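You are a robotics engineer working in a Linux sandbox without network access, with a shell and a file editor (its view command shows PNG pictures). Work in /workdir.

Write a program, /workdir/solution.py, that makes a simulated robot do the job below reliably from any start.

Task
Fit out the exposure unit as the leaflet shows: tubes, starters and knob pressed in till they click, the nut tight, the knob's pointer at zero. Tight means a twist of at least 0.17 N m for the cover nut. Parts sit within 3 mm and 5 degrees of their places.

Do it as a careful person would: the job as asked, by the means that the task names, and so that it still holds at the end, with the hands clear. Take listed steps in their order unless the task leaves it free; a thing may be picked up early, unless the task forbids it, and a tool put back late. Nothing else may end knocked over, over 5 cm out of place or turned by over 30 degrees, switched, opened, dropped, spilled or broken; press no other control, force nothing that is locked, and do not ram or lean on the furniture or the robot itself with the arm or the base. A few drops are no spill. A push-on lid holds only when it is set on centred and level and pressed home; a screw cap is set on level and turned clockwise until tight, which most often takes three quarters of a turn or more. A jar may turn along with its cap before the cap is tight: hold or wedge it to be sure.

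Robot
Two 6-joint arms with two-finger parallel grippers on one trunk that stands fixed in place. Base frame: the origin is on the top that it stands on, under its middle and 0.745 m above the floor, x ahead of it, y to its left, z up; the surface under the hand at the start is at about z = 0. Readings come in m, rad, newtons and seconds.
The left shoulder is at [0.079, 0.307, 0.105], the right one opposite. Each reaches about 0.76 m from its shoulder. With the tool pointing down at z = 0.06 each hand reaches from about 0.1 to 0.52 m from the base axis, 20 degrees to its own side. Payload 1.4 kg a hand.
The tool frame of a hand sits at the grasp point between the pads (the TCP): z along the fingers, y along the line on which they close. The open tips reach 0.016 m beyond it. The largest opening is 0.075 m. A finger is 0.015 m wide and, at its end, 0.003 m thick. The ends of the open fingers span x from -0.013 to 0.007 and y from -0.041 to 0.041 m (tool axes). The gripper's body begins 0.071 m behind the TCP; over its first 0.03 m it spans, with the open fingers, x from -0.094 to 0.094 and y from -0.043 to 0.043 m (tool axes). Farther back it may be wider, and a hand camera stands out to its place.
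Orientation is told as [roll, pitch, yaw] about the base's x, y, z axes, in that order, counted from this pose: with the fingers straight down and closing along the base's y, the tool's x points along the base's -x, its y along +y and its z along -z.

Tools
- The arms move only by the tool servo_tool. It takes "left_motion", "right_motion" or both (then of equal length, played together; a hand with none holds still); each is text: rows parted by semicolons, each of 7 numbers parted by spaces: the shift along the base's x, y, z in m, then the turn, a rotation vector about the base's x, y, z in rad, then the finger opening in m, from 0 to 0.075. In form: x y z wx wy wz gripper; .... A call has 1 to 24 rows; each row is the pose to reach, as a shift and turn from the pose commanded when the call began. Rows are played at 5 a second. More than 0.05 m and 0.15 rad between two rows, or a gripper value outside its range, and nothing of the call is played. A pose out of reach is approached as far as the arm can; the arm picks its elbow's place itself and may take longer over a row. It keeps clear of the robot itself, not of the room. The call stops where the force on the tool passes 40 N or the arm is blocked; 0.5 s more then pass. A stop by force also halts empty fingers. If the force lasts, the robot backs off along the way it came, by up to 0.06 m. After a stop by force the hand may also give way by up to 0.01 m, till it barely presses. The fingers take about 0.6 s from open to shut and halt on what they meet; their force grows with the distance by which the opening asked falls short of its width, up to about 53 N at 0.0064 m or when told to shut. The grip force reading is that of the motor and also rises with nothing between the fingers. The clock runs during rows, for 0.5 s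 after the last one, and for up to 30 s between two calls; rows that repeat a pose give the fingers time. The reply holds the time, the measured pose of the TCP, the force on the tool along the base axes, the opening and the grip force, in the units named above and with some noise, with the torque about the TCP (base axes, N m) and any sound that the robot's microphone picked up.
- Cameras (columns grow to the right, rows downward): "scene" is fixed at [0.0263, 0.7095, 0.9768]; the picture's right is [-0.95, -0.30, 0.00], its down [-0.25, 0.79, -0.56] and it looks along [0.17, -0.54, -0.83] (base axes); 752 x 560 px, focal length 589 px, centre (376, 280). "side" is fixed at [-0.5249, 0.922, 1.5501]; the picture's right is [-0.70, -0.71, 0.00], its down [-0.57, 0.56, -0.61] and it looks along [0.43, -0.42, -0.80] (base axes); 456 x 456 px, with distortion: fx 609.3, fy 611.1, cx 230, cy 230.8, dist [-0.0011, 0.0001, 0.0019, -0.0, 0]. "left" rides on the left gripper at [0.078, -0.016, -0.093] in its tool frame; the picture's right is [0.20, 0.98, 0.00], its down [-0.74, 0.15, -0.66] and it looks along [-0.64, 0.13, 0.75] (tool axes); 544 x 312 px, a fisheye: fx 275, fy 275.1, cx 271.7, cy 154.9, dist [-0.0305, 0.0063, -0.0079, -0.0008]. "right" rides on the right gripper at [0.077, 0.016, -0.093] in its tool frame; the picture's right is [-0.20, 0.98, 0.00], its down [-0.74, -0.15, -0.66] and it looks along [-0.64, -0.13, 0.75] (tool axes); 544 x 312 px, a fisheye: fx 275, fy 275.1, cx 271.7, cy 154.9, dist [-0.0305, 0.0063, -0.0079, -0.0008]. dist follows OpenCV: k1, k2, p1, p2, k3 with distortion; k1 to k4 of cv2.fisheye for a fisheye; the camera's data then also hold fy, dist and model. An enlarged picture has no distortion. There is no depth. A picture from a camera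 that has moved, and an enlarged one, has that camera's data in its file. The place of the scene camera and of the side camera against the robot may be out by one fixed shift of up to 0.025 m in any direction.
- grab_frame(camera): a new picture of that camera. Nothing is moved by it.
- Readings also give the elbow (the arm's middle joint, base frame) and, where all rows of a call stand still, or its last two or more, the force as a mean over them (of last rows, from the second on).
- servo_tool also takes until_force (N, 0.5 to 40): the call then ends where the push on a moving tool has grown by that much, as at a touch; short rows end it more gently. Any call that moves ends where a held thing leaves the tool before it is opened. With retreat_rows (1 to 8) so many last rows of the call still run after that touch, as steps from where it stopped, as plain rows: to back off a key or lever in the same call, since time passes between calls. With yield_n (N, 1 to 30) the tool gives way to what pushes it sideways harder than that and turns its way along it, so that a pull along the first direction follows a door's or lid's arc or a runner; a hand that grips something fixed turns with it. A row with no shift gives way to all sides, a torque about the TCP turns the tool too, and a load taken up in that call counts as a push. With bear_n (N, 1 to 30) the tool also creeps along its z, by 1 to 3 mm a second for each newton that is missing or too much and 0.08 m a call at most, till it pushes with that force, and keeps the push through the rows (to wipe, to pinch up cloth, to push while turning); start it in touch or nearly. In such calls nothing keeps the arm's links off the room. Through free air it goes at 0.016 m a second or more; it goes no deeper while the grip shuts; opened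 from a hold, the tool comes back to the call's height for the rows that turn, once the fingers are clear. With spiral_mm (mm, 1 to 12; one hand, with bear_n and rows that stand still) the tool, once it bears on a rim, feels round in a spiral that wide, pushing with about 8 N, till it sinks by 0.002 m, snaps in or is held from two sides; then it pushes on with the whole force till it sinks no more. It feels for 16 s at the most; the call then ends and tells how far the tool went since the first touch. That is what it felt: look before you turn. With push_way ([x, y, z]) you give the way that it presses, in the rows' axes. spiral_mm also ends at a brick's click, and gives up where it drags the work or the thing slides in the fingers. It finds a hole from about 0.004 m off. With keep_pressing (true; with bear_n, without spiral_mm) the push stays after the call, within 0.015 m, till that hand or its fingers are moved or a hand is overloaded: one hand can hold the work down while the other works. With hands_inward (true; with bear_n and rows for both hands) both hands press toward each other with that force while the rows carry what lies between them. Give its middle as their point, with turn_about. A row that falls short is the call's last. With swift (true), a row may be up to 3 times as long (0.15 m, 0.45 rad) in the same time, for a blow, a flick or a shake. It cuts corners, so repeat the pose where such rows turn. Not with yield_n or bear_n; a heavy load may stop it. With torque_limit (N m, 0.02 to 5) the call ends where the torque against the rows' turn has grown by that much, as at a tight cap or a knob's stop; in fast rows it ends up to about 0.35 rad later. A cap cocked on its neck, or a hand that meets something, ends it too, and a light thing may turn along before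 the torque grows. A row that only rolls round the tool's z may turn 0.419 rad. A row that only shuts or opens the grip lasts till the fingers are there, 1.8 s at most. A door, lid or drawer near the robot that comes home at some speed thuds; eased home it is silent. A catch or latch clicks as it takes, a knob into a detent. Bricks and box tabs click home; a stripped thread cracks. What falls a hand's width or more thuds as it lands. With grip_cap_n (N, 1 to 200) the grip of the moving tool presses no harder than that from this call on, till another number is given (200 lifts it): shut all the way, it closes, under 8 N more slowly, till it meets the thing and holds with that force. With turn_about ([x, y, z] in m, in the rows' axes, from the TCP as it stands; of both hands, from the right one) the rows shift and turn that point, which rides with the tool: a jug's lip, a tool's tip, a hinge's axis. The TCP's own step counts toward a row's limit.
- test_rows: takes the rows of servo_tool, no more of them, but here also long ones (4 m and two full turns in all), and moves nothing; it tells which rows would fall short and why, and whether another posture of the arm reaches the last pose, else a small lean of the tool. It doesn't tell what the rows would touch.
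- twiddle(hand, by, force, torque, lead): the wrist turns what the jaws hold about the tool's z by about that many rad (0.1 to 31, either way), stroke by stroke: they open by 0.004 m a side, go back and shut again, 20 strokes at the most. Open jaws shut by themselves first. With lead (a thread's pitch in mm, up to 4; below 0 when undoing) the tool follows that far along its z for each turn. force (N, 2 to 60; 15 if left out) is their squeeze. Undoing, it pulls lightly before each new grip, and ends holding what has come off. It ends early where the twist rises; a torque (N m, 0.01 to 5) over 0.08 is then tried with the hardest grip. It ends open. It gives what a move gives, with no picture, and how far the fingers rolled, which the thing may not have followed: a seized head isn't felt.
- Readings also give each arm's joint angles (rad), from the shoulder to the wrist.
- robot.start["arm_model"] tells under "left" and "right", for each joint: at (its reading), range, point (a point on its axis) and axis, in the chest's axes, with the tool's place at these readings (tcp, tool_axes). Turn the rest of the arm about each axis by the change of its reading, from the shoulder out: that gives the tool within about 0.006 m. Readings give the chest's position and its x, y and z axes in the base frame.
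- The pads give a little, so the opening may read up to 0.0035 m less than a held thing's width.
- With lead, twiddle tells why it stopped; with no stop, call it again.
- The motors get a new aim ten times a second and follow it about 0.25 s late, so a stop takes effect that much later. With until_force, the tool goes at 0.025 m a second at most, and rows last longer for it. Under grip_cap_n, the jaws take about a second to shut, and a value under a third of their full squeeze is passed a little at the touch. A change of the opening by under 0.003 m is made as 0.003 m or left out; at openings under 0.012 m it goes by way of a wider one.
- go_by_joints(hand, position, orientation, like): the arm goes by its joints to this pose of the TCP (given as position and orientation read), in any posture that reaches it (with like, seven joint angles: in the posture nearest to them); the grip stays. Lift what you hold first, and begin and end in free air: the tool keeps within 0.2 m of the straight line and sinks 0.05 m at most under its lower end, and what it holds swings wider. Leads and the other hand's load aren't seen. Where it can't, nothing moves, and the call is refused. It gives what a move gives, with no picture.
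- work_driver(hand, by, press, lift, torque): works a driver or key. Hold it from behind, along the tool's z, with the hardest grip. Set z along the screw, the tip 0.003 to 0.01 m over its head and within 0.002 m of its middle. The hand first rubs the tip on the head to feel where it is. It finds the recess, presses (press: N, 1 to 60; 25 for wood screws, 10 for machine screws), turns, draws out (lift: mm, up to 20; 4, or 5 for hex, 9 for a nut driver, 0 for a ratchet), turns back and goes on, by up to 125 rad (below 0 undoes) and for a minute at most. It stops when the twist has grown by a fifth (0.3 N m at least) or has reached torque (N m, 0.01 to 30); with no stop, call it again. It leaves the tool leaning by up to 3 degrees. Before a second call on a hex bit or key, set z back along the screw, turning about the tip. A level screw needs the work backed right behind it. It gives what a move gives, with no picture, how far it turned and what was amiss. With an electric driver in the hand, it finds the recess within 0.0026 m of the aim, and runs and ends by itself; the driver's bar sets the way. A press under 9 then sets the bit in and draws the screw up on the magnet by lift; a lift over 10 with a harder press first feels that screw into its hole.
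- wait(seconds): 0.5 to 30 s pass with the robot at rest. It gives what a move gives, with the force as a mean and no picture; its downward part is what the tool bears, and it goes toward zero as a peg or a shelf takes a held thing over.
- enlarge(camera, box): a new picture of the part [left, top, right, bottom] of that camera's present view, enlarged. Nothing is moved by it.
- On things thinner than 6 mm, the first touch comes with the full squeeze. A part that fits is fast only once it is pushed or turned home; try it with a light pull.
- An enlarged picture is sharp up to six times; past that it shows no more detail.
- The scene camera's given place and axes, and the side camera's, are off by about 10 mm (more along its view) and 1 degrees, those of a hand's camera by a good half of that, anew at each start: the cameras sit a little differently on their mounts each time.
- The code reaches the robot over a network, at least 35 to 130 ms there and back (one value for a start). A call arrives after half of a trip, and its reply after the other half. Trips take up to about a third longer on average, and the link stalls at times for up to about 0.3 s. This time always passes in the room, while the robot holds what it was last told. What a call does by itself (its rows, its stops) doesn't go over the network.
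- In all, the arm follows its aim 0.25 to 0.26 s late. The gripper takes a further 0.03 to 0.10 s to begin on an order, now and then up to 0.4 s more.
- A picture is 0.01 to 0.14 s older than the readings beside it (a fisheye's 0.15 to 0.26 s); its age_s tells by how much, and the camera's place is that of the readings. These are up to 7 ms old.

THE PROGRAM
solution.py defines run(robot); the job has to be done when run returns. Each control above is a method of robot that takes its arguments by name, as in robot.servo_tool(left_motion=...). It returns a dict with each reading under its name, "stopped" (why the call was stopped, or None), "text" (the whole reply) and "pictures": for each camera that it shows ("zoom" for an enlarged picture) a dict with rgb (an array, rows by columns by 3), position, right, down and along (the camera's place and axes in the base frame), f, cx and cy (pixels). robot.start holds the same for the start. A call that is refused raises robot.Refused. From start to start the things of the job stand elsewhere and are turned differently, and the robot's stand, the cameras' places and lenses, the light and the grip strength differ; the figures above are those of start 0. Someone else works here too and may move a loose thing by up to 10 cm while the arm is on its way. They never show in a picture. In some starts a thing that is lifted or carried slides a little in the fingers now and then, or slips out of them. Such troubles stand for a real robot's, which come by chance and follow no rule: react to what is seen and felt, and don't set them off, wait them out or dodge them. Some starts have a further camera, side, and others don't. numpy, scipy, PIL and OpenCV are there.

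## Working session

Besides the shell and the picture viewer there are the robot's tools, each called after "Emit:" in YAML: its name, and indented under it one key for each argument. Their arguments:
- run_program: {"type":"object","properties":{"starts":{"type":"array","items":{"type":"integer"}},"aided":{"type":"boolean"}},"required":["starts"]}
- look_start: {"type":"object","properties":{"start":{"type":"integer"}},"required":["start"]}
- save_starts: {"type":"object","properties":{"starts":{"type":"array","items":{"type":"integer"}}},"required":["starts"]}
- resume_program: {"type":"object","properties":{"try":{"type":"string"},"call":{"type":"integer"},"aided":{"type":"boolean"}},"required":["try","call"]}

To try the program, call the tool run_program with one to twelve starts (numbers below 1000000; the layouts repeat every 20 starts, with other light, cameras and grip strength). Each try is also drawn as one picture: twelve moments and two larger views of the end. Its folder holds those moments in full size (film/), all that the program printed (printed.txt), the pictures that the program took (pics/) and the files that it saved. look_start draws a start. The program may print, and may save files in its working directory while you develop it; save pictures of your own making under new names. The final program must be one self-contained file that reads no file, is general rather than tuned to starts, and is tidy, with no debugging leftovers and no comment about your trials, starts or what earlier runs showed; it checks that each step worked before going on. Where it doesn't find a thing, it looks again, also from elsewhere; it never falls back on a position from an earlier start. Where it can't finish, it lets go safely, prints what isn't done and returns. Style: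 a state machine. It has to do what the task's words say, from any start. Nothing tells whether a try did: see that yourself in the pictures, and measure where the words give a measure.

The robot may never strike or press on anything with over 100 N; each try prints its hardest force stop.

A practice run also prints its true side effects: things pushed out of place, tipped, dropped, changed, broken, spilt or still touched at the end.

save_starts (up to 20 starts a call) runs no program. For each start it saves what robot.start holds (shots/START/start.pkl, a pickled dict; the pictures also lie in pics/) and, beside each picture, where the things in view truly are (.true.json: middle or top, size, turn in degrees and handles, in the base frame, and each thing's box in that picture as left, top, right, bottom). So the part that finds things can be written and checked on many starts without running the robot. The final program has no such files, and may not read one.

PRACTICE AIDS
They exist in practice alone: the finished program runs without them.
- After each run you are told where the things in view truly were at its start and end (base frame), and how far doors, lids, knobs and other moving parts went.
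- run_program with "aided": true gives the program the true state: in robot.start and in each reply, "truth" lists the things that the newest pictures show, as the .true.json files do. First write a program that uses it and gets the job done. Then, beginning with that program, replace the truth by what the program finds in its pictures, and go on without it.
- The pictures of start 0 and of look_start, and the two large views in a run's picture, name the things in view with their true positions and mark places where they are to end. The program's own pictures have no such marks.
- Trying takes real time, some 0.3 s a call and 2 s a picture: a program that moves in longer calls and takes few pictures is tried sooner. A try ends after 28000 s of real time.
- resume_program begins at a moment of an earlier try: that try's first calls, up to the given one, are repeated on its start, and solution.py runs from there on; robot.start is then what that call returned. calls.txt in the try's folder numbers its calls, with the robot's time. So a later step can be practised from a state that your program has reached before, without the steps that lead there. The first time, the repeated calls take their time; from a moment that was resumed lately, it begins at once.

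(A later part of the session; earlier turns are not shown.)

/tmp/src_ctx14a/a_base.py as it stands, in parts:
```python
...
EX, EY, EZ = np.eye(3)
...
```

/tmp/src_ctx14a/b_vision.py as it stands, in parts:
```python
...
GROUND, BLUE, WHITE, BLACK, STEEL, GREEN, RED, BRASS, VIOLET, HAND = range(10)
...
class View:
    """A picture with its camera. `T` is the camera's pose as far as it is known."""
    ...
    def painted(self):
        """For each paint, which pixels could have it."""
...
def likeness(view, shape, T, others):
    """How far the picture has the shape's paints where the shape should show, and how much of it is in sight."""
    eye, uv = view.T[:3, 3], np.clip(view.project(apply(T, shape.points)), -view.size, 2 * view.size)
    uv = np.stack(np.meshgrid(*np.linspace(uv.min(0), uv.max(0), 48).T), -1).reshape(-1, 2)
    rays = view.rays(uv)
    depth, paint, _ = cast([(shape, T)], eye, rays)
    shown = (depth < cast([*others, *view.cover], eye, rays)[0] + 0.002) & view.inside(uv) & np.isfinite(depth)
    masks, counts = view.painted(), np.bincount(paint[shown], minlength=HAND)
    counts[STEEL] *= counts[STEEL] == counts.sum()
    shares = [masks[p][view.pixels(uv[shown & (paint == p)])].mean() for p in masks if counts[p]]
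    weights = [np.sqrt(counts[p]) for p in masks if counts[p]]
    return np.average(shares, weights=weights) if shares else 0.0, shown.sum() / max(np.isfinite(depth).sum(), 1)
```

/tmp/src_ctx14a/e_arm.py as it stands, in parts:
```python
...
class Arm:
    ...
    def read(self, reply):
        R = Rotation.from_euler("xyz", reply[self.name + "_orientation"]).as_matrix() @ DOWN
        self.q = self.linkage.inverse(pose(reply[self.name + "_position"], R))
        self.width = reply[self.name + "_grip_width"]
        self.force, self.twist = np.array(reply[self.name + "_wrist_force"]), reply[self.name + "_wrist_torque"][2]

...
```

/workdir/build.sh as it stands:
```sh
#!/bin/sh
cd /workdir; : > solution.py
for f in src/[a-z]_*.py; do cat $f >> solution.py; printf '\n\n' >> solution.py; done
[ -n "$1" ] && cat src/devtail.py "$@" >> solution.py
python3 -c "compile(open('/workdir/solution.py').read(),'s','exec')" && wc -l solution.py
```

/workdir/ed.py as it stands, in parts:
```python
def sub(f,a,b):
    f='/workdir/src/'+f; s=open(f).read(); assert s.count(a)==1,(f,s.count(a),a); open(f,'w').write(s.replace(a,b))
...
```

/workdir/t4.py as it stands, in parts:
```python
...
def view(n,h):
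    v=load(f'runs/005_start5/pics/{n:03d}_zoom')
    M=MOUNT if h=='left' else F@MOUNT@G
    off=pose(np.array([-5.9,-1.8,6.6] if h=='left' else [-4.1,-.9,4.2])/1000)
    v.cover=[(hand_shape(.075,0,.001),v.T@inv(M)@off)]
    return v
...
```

View /tmp/v.png

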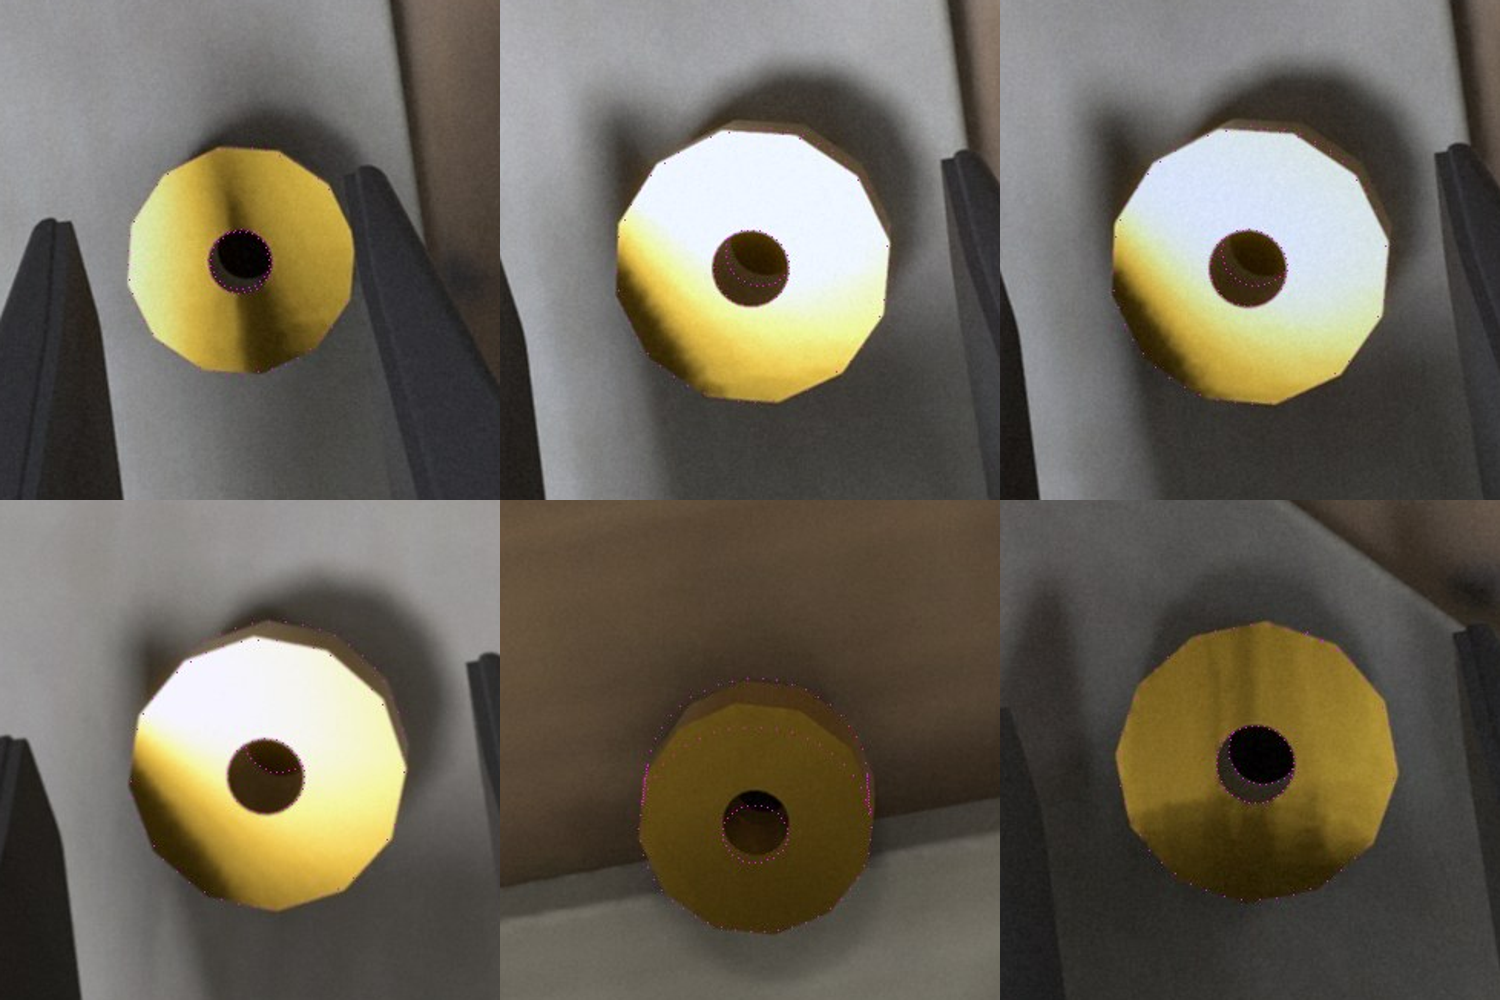

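```bash
cd /workdir && sed -n 1,34p src/b_vision.py; grep -n "blown" src/[a-z]_*.py | cut -c1-160; python3 - <<'EOF'
from PIL import Image
import numpy as np
for f in ['runs/027_start133/f0472_144_nut.jpg','runs/027_start133/f0490_147_nut.jpg','runs/027_start120/f0469_147_nut.jpg']:
    a=np.array(Image.open(f)); h,w,_=a.shape
    print(a.shape,[tuple(a[int(h*y),w//2]) for y in (0.38,0.42,0.45)], np.percentile(a[...,1],85))
EOF
```

```text
# ---------------------------------------------------------------- pictures and model fitting

GROUND, BLUE, WHITE, BLACK, STEEL, GREEN, RED, BRASS, VIOLET, HAND = range(10)
PAINT = np.array([(150, 138, 118), (65, 90, 125), (235, 230, 222), (50, 50, 50), (150, 148, 145), (45, 140, 75),
                  (205, 40, 40), (175, 125, 25), (180, 165, 220), (50, 50, 50)], float)
CHANNELS = np.array([[1 / 3, 1 / 3, 1 / 3], [-1, 0, 1], [-0.6, 1.2, -0.6]])


class View:
    """A picture with its camera. `T` is the camera's pose as far as it is known."""

    def __init__(self, picture, gains=1.0):
        self.rgb = np.minimum(np.asarray(picture["rgb"]) * gains + 0.5, 255).astype(np.uint8)
        self.blown = np.maximum(self.rgb, picture["rgb"])[..., 2] > 250
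        axes = np.array([picture["right"], picture["down"], picture["along"]], float).T
        self.T = pose(picture["position"], squared_up(axes))
        self.f = np.array([picture["f"], picture.get("fy", picture["f"])], float)
        self.c = np.array([picture["cx"], picture["cy"]], float) - 0.5
        self.k = np.array(picture["dist"], float) if picture.get("model") == "fisheye" else None
        self.size = np.array(self.rgb.shape[1::-1])
        self.channels = (self.rgb.astype(np.float32) @ CHANNELS.T).astype(np.float32)
        self.cover, self.slopes = [], {}
        self.open = np.ones(self.rgb.shape[:2], bool)

    def bend(self, angle):
        return angle * (1 + sum(k * angle ** (2 * i + 2) for i, k in enumerate(self.k)))

    def project(self, P):
        X = (P - self.T[:3, 3]) @ self.T[:3, :3]
        if self.k is None:
            return X[..., :2] / np.maximum(X[..., 2:], 1e-4) * self.f + self.c
        r = norm(X[..., :2], axis=-1, keepdims=True) + 1e-12
        return X[..., :2] / r * self.bend(np.minimum(np.arctan2(r, X[..., 2:]), 1.4)) * self.f + self.c

src/b_vision.py:14:        self.blown = np.maximum(self.rgb, picture["rgb"])[..., 2] > 250
src/b_vision.py:89:                RED: red > 0.5, VIOLET: (blue > 0.1) & (red > 0.14 - blue) & (red > -0.08) | self.blown,
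src/f_search.py:117:    shown &= ~view.blown[pixels] & (view.rgb[pixels][:, 1] > 45)
(544, 544, 3) [(np.uint8(238), np.uint8(246), np.uint8(255)), (np.uint8(236), np.uint8(243), np.uint8(253)), (np.uint8(240), np.uint8(247), np.uint8(255))] 173.0
(544, 544, 3) [(np.uint8(216), np.uint8(231), np.uint8(238)), (np.uint8(213), np.uint8(224), np.uint8(242)), (np.uint8(216), np.uint8(227), np.uint8(249))] 151.0
(544, 544, 3) [(np.uint8(250), np.uint8(249), np.uint8(247)), (np.uint8(246), np.uint8(245), np.uint8(250)), (np.uint8(246), np.uint8(245), np.uint8(251))] 154.0
```

```bash
cd /workdir && cat > e_tmp.py <<'EOF'
from ed import *
sub('b_vision.py','''    counts[STEEL] *= counts[STEEL] == counts.sum()
''','''    counts[STEEL] *= counts[STEEL] == counts.sum()
    if counts[BRASS]:
        glare = view.rgb[..., 1] > 200
        masks[BRASS] = ndimage.binary_propagation(masks[BRASS], mask=masks[BRASS] | glare)
''')
EOF
python3 e_tmp.py; cat > /tmp/g1.py <<'EOF'
exec(open('/workdir/ck.py').read())
for f in ['runs/027_start133/f0472_144_nut.jpg','runs/027_start133/f0490_147_nut.jpg','runs/027_start120/f0469_147_nut.jpg']:
    v=View(dict(rgb=np.array(Image.open(f)),right=EX,down=EY,along=EZ,position=0*EZ,f=1,cx=0,cy=0)); m=v.painted()[BRASS]
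    m2=ndimage.binary_propagation(m,mask=m|(v.rgb[...,1]>200)); y,x=np.mgrid[:544,:544]; d=np.hypot(x-274,y-282); d=(d<82)&(d>28)
    print(m[d].mean(),m2[d].mean())
EOF
python3 /tmp/g1.py; for n in 120 132 135 138 139; do echo == $n; grep -B3 -A14 "TROUBLE.*\(starter\|tube\) is not" runs/027_start$n/log.txt | grep "fit f.*_\(starter\|tube\)\|TROUBLE\|NOTE" | cut -c1-150; done
```

```text
0.40260785576303926 0.9998926808327967
0.3492165700794162 0.9951169778922515
0.4772483365529083 0.9649066323245331
== 120
[370]   fit f0370_114_starter sup 0.02 n 96 moved (-29.4 -3.3 -0.0)(0.0 0.1 -1.2) pri (10.9 10.8 2.3) post (0.4 0.6 1.2)
[370] TROUBLE Trouble('the starter is not where it was')
[377]  NOTE starter (-16.9 -427.7 10.6) up 0.00 sup 0.75 shown 1.00 truth-est (-2.1 2.7 0.4) yaw 58.0 tilt 90
[382]   fit f0382_116_starter sup 0.59 n 173 moved (-2.6 2.2 -0.1)(0.3 0.5 -0.2) pri (11.0 10.8 2.4) post (0.3 0.2 0.2)
[385]   fit f0385_117_starter sup 0.58 n 175 moved (-0.3 -1.0 0.6)(0.1 0.2 -0.3) pri (2.5 1.7 1.0) post (0.3 0.2 0.1)
== 132
[312]   fit f0312_095_starter sup 0.02 n 155 moved (7.5 10.3 -1.0)(-0.1 0.0 6.5) pri (4.9 4.6 1.4) post (0.2 0.7 1.0)
[312] TROUBLE Trouble('the starter is not where it was')
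[323]  NOTE starter (-120.3 -115.0 10.6) up 0.00 sup 0.69 shown 0.95 truth-est (1.3 1.0 0.4) yaw 10.0 tilt 90
[328]   fit f0328_097_starter sup 0.83 n 138 moved (2.2 -1.6 2.4)(-0.0 -0.1 0.5) pri (10.9 10.9 2.3) post (0.1 0.2 0.4)
[331]   fit f0331_098_starter sup 0.82 n 142 moved (-0.6 -1.2 -0.4)(-0.1 -0.0 -0.2) pri (2.3 2.0 0.9) post (0.1 0.1 0.3)
== 135
[116]   fit f0116_029_tube sup 0.88 n 153 moved (-4.5 -1.1 -0.5)(-0.6 0.1 0.1) pri (4.6 4.3 1.6) post (0.1 2.0 0.8)
[116] TROUBLE Trouble('the tube is not where it was')
[120]  NOTE tube (-125.1 328.0 19.1) up -0.00 sup 0.83 shown 0.99 truth-est (-2.9 -3.0 -0.1) yaw -90.0 tilt 0
[122]   fit f0122_031_tube sup 0.86 n 162 moved (-6.6 -2.2 0.1)(-0.5 0.2 0.1) pri (4.6 4.3 1.5) post (0.1 2.1 0.6)
[125]   fit f0125_032_tube sup 0.85 n 176 moved (-0.7 -0.0 0.1)(0.2 0.0 -0.1) pri (2.4 2.0 1.1) post (0.1 1.6 0.4)
== 138
[248]   fit f0248_075_starter sup 0.13 n 161 moved (4.3 46.7 10.2)(1.8 -0.7 5.6) pri (12.2 11.1 2.5) post (0.6 1.1 0.5)
[248] TROUBLE Trouble('the starter is not where it was')
== 139
[326]   fit f0326_099_starter sup 0.03 n 92 moved (-14.5 32.2 -0.5)(-0.4 -0.3 -0.2) pri (11.3 10.9 2.3) post (0.4 0.7 0.8)
[326] TROUBLE Trouble('the starter is not where it was')
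[335]  NOTE starter (-34.6 -313.5 17.0) up 1.00 sup 0.72 shown 0.91 truth-est (-2.4 -1.5 1.0) yaw -77.0 tilt 0
[340]   fit f0340_101_starter sup 0.68 n 173 moved (-5.1 -2.4 -0.4)(0.3 0.2 -0.0) pri (10.9 10.8 2.4) post (0.1 0.3 0.3)
[343]   fit f0343_102_starter sup 0.67 n 178 moved (0.2 0.4 0.3)(0.1 0.1 0.0) pri (2.4 1.8 1.0) post (0.1 0.3 0.2)
```

View /workdir/runs/027_start135/f0116_029_tube.jpg

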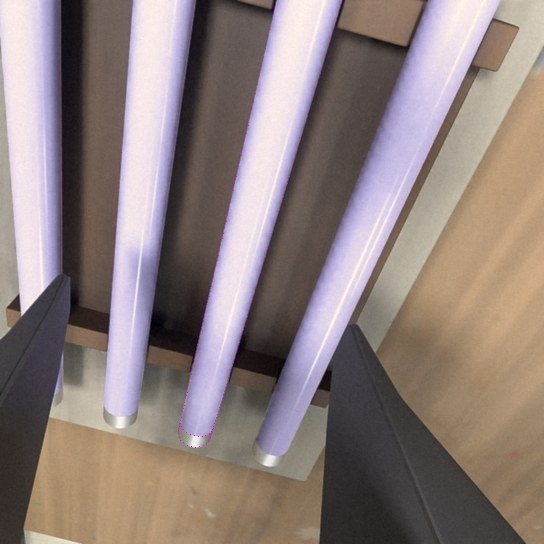

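```bash
cd /workdir && awk -F'[][]' '$2>=110 && $2<=127' runs/027_start135/log.txt | cut -c1-190; for n in 127 138 139 123 126 137; do echo == $n; grep -B6 -A12 "TROUBLE.*left the tool" runs/027_start$n/log.txt | grep "STATE fetch\|STATE seat\|STATE shift\|TROUBLE\|NOTE" | cut -c1-150; done
```

```text
[110]   fit f0110_027_unit sup 0.75 n 552 moved (0.1 0.5 2.1)(0.0 -0.3 -0.0) pri (1.5 1.3 0.7) post (0.3 0.3 0.2)
[111]   fit f0111_028_reflector sup 0.61 n 411 moved (0.5 0.6 0.1)(0.1 0.1 -0.1) pri (3.0 3.0 3.0) post (0.2 0.7 0.2)
[111]   SITS True reflector truth-est (1.0 1.0 0.0) yaw 90.0 tilt 0
[111]  RESULT reflector truth-est (1.0 1.0 0.0) yaw 90.0 tilt 0
[111] STATE choose t 312 cpu 102
[111] STATE fetch t 312 cpu 102 tube left cost 0.1 (-123.5 328.1 19.2) -> (-29.0 41.0 27.7) grip (9.0 0.0 0.0) z [ 0.  0. -1.]
[115]   fingers left (0.075,) width 0.0750 0.0 moved (0.1 0.6 -1.8)(-0.1 0.1 0.2)
[116]   fit f0116_029_tube sup 0.88 n 153 moved (-4.5 -1.1 -0.5)(-0.6 0.1 0.1) pri (4.6 4.3 1.6) post (0.1 2.0 0.8)
[116] TROUBLE Trouble('the tube is not where it was')
[116] STATE recover t 325 cpu 102
[116] STATE take_bearings t 325 cpu 102
[117]  LOOK (0.0 0.0 30.0) left
[118]   fit f0118_030_unit sup 0.71 n 587 moved (0.6 -1.3 0.5)(-0.2 -0.1 -0.1) pri (1.4 1.1 0.7) post (0.3 0.3 0.4)
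[118] STATE survey t 330 cpu 103
[119]  LOOK (-123.5 328.1 10.0) left
[120]   MARKS tube (-0.2 -7.0 0.4)(0.0 0.0 0.0)
[120]  NOTE tube (-125.1 328.0 19.1) up -0.00 sup 0.83 shown 0.99 truth-est (-2.9 -3.0 -0.1) yaw -90.0 tilt 0
[120] STATE choose t 333 cpu 104
[120] STATE fetch t 333 cpu 104 tube left cost 0.3 (-86.9 328.2 19.1) -> (-29.0 41.0 27.7) grip (8.7 0.0 -2.5) z [-0.     -0.2756 -0.9613]
[122]   fit f0122_031_tube sup 0.86 n 162 moved (-6.6 -2.2 0.1)(-0.5 0.2 0.1) pri (4.6 4.3 1.5) post (0.1 2.1 0.6)
[123]   fingers left (np.float64(0.027),) width 0.0267 0.1 moved (1.5 1.5 0.4)(0.3 -0.2 0.0)
[124]   slide left (-8.1 -4.2 -30.8)(-0.5 0.5 -0.0) left (2.1 -0.1 1.1)(0.1 -0.2 -0.1) F [2.7 2.5 1. ]
[125]   fit f0125_032_tube sup 0.85 n 176 moved (-0.7 -0.0 0.1)(0.2 0.0 -0.1) pri (2.4 2.0 1.1) post (0.1 1.6 0.4)
[126]   slide left (1.4 -0.2 -18.8)(0.3 -0.2 -0.1) left (2.0 0.3 0.5)(-0.2 -0.0 -0.0) F [ 0.3 -0.9  1.7]
== 127
[67] TROUBLE Trouble('the right arm was stopped: stopped in row 7 (right hand): the held thing left the tool; the commanded pose is now the measured o
[77]  NOTE reflector (110.7 -414.6 12.0) up 1.00 sup 0.69 shown 0.95 truth-est (3.3 1.6 -0.0) yaw 151.0 tilt 0
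[77] STATE fetch t 230 cpu 79 reflector right cost 2.0 (110.7 -414.6 12.0) -> (0.0 41.0 18.0) grip (0.0 41.9 9.7) z [ 0.      0.2756 -0.9613]
== 138
[66] STATE seat t 180 cpu 61
[67] TROUBLE Trouble('the right arm was stopped: stopped in row 11 (right hand): the held thing left the tool; the commanded pose is now the measured 
[78]  NOTE reflector (62.9 -345.9 16.5) up 1.00 sup 0.71 shown 0.90 truth-est (0.1 -0.1 0.5) yaw -35.0 tilt 2
[78] STATE fetch t 212 cpu 70 reflector right cost 2.3 (62.9 -345.9 16.5) -> (0.0 41.0 18.0) grip (0.0 22.8 9.4) z [ 0.      0.4067 -0.9135]
== 139
[468] STATE shift t 1043 cpu 169
[469] TROUBLE Trouble('the right arm was stopped: stopped in row 9 (right hand): the held thing left the tool; the commanded pose is now the measured 
[481]  NOTE nut (-241.2 -371.1 -1.0) up -1.00 sup 0.60 shown 1.00 truth-est (2.2 -0.9 -0.0) yaw 84.0 tilt 180
[481] STATE fetch t 1076 cpu 181 nut right cost 25.1 (-241.2 -371.1 -1.0) -> (-74.2 -421.9 12.6) grip (8.2 -0.0 -9.8) z [ 0.0932  0.6494 -0.7547]
== 123
[682] TROUBLE Trouble('the left arm was stopped: stopped in row 7 (left hand): the held thing left the tool; the commanded pose is now the measured on
[693]  NOTE pane (121.6 393.2 9.0) up 1.00 sup 0.74 shown 0.77 truth-est (1.4 0.8 -0.0) yaw -71.0 tilt 0
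== 126
[65] TROUBLE Trouble('the right arm was stopped: stopped in row 9 (right hand): the held thing left the tool; the commanded pose is now the measured o
[75]  NOTE reflector (122.9 -417.0 12.0) up 1.00 sup 0.83 shown 0.96 truth-est (2.1 0.0 -0.0) yaw 54.0 tilt 0
[75] STATE fetch t 218 cpu 76 reflector right cost 9.1 (122.9 -417.0 12.0) -> (85.7 -408.3 12.0) grip (0.0 36.3 8.9) z [ 0.2645 -0.4592 -0.848 ]
== 137
[604] TROUBLE Trouble('the left arm was stopped: stopped in row 8 (left hand): the held thing left the tool; the commanded pose is now the measured on
[614]  NOTE nut (-0.5 -123.2 62.8) up 1.00 sup 0.72 shown 0.99 truth-est (0.5 1.2 0.2) yaw -178.0 tilt 0
```

```bash
cd /workdir && awk -F'[][]' '$2>=592 && $2<=640' runs/027_start137/log.txt | cut -c1-200; grep -h "PULL\|STROKE True" runs/027_start1*/log.txt | cut -c1-150
```

```text
[593]   fingers left (np.float64(0.035199999999999995), 25) width 0.0357 0.0 moved (-0.1 0.3 -0.5)(0.2 0.2 -0.1)
[595]   STROKE False 31 [0.07, -0.05, 0.05, -0.06]
[596]   fingers left (0, 25) width 0.0228 22.9 moved (0.6 -0.5 0.1)(0.0 0.1 0.1)
[599]   fingers left (np.float64(0.035199999999999995), 25) width 0.0350 0.1 moved (-0.4 -0.5 0.4)(-0.0 -0.1 -0.1)
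[601]   STROKE False 31 [0.05, -0.06, -0.01, -0.03]
[602]   fingers left (0, 25) width 0.0232 20.5 moved (0.4 -0.1 -0.3)(0.2 0.1 0.2)
[604]   TEXT servo_tool {} stopped in row 8 (left hand): the held thing left the tool; the commanded pose is now the measured one ['stopped in row 8 (left hand): the held thing left the tool; the comm
[604] TROUBLE Trouble('the left arm was stopped: stopped in row 8 (left hand): the held thing left the tool; the commanded pose is now the measured one')
[604] STATE recover t 1447 cpu 180
[606]   fingers left (0.012,) width 0.0122 0.1 moved (0.2 -0.7 0.1)(0.0 0.0 -0.1)
[607] STATE take_bearings t 1452 cpu 180
[610]   fingers left (0.075,) width 0.0749 0.0 moved (0.3 0.1 -0.3)(-0.0 0.0 0.2)
[610]  LOOK (0.0 0.0 30.0) left
[611]   fit f0611_156_unit sup 0.71 n 516 moved (0.1 0.7 -0.1)(0.1 0.0 0.1) pri (1.2 1.0 0.6) post (0.3 0.3 0.3)
[611] STATE survey t 1461 cpu 181
[612]  LOOK (1.6 -122.4 10.0) left
[614]  NOTE nut (-0.5 -123.2 62.8) up 1.00 sup 0.72 shown 0.99 truth-est (0.5 1.2 0.2) yaw -178.0 tilt 0
[614] STATE choose t 1464 cpu 185
[614] STATE tighten t 1464 cpu 185
[617]   fingers left (np.float64(0.035199999999999995),) width 0.0350 0.0 moved (-0.0 0.1 0.0)(0.1 -0.1 -0.0)
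[618]   fit f0618_157_unit sup 0.78 n 447 moved (-0.2 -0.2 0.0)(-0.0 0.0 0.0) pri (1.1 0.9 0.5) post (0.3 0.3 0.3)
[619]   slide left (0.4 0.4 -29.4)(-0.4 0.1 0.4) left (0.5 1.7 1.0)(0.5 -0.1 0.2) F [ 0.3 -0.7  1.4]
[621]   home left (0.5 1.8 1.0)(0.5 -0.1 0.2) -> (-0.4 -1.0 1.4)(-0.3 0.2 0.4) in 2
[622]   fingers left (0, 25) width 0.0232 21.8 moved (0.3 -0.1 0.0)(-0.1 -0.1 -0.2)
[625]   fingers left (np.float64(0.035199999999999995), 25) width 0.0353 0.1 moved (0.1 0.1 0.0)(-0.0 -0.1 -0.2)
[627]   STROKE False 31 [0.02, -0.03, 0.06, -0.03]
[628]   fingers left (0, 25) width 0.0232 23.4 moved (1.0 -0.9 -0.3)(0.0 -0.1 0.1)
[631]   fingers left (np.float64(0.035199999999999995), 25) width 0.0353 0.1 moved (-0.1 0.0 -0.9)(0.0 0.2 -0.1)
[633]   STROKE False 31 [0.06, -0.03, 0.06, -0.04]
[634]   fingers left (0, 25) width 0.0232 21.7 moved (1.2 -1.1 -0.1)(-0.1 -0.2 0.1)
[637]   fingers left (np.float64(0.035199999999999995), 25) width 0.0353 0.1 moved (-0.3 -0.2 -1.6)(0.3 0.5 -0.2)
[639]   STROKE False 31 [0.06, -0.04, 0.05, -0.04]
[640]   fingers left (0, 25) width 0.0232 23.0 moved (0.1 0.4 -0.0)(0.2 -0.0 0.2)
[605]   STROKE True 31 [0.06, -0.05, 0.35, -0.02]
[609]   PULL True [-0.06, 0.07, -0.07, 0.02, -0.03, 0.06, -0.05, 0.35, -0.02, 0.15, 0.47, 0.6]
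[595]   STROKE True 31 [0.04, 0.01, 0.27, -0.05]
[601]   PULL True [-0.03, 0.08, -0.06, 0.04, 0.01, 0.27, -0.05, 0.16, 0.06, 0.25, 0.55, 0.64]
[666]   STROKE True 31 [0.06, 0.0, 0.21, -0.01]
[669]   PULL True [0.05, -0.03, 0.07, -0.03, 0.01, -0.04, 0.06, 0.0, 0.21, -0.01, 0.5, 0.56]
[603]   STROKE True 31 [0.11, -0.06, 0.13, -0.02]
[606]   PULL True [0.04, -0.01, 0.09, -0.06, 0.08, -0.04, 0.11, -0.06, 0.13, -0.02, 0.46, 0.42]
[586]   STROKE True 31 [0.06, -0.07, 0.35, -0.01]
[590]   PULL True [-0.03, 0.06, -0.04, 0.05, -0.02, 0.06, -0.07, 0.35, -0.01, 0.2, 0.48, 0.53]
[620]   STROKE True 31 [0.06, -0.02, 0.26, -0.02]
[623]   PULL True [0.04, -0.01, 0.05, -0.04, 0.07, -0.03, 0.06, -0.02, 0.26, -0.02, 0.58, 0.65]
[665]   STROKE True 31 [0.09, -0.06, 0.23, -0.01]
[668]   PULL True [0.06, -0.03, 0.09, -0.06, 0.04, -0.02, 0.09, -0.06, 0.23, -0.01, 0.51, 0.62]
[603]   STROKE True 31 [0.11, -0.05, 0.12, -0.05]
[606]   PULL True [0.07, -0.06, 0.05, -0.04, 0.09, -0.05, 0.11, -0.05, 0.12, -0.05, 0.46, 0.39]
[669]   STROKE True 31 [0.06, -0.03, 0.29, -0.04]
[673]   PULL True [-0.03, 0.07, -0.03, 0.06, -0.04, 0.06, -0.03, 0.29, -0.04, 0.06, 0.39, 0.5]
[669]   STROKE True 31 [0.11, -0.03, 0.12, -0.04]
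[672]   PULL True [0.07, -0.05, 0.08, -0.05, 0.11, -0.05, 0.11, -0.03, 0.12, -0.04, 0.52, 0.4]
[717]   STROKE True 31 [0.04, -0.02, 0.32, -0.03]
[720]   PULL True [0.06, -0.01, 0.07, -0.05, 0.06, -0.05, 0.04, -0.02, 0.32, -0.03, 0.57, 0.68]
[653]   STROKE True 31 [0.07, -0.01, 0.15, -0.04]
[656]   PULL True [0.0, -0.03, 0.08, -0.01, 0.05, -0.01, 0.07, -0.01, 0.15, -0.04, 0.53, 0.63]
```

```bash
cd /workdir && grep -l crack runs/02[3-7]*/log.txt; ./build.sh && sed -n 1,22p solution.py; grep -n -i "truth\|open(\|pickle\|trial\|earlier\|debug\|TODO" solution.py | cut -c1-150; grep -n "#" solution.py | cut -c1-170; python3 -m pyflakes solution.py 2>&1 | head; tail -c 200 solution.py | cat -A | tail -6; rm -rf /tmp/src_ctx14b; cp -r src /tmp/src_ctx14b
```

```text
2148 solution.py
"""Fits out the exposure unit in the leaflet's order: reflector, tubes, starters, timer cover, nut, knob, pane.

The hand cameras find the unit and the parts by fitting models of them to the edges in the pictures, and the same fits
tell each arm where it truly is. A planner picks arm and grip for each part, and puts the part down in between where one
grip will not do. The job itself is the state machine `Job` at the end of this file:

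    set_up -> survey -> choose -> fetch -> seat -> [press] -> release -> [tighten | dial] -> check -> [inspect] -> choose
                                  fetch -> shift -> choose                                        choose -> finish
    any setback -> recover -> take_bearings -> survey
"""

import itertools
import re

import cv2
import numpy as np
from scipy import ndimage
from scipy.spatial.transform import Rotation

# ---------------------------------------------------------------- rigid motions

DEG = np.pi / 180
1989:            again = sum(norm(np.subtract(place, earlier)) < 0.04 for earlier in visited)
20:# ---------------------------------------------------------------- rigid motions
112:# ---------------------------------------------------------------- pictures and model fitting
475:# ---------------------------------------------------------------- the kit and the hand
476:# The world frame is the unit's: its origin is the unit's middle on the board's top, x points away from the robot.
504:SHELL = Shape([*SIDES, box(-0.096, 0.096, -0.161, 0.161, 0, LEDGE, HAND)])  # what shows of the unit whatever is in it
669:POSTS = np.array([(0, 0, 0), (0.06, 0.3, 0), (0.06, -0.3, 0)])  # the mast and the shoulders, in the robot's base frame
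676:# ---------------------------------------------------------------- arm geometry
756:# ---------------------------------------------------------------- the arms
794:    # where the tool is
837:    # looking
897:    # moving
1061:# ---------------------------------------------------------------- planning
1270:# ---------------------------------------------------------------- finding things
1453:# ---------------------------------------------------------------- looking about
1690:# ---------------------------------------------------------------- handling
1692:TIGHT = 0.33  # N m as read; the wrist's friction makes up about 0.06 of it
1693:LIGHT = 25  # N; a grip that slips before it can do harm
1928:# ---------------------------------------------------------------- the job
python3.13: No module named pyflakes
$
def run(robot):$
    job = Job(robot)$
    job.run(job.set_up)$
$
$
```

```bash
cd /workdir && cat > build.sh <<'EOF'
#!/bin/sh
cd /workdir
python3 -c "
import glob
open('solution.py','w').write('\n\n'.join(open(f).read() for f in sorted(glob.glob('src/[a-z]_*.py'))))"
[ -n "$1" ] && cat src/devtail.py "$@" >> solution.py
python3 -c "compile(open('/workdir/solution.py').read(),'s','exec')" && wc -l solution.py
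EOF
./build.sh && md5sum solution.py && cp solution.py /workdir/final_v1.txt
```

```text
2146 solution.py
72dd75b0b4f360f8fc2544f85fc2a41e  solution.py
```

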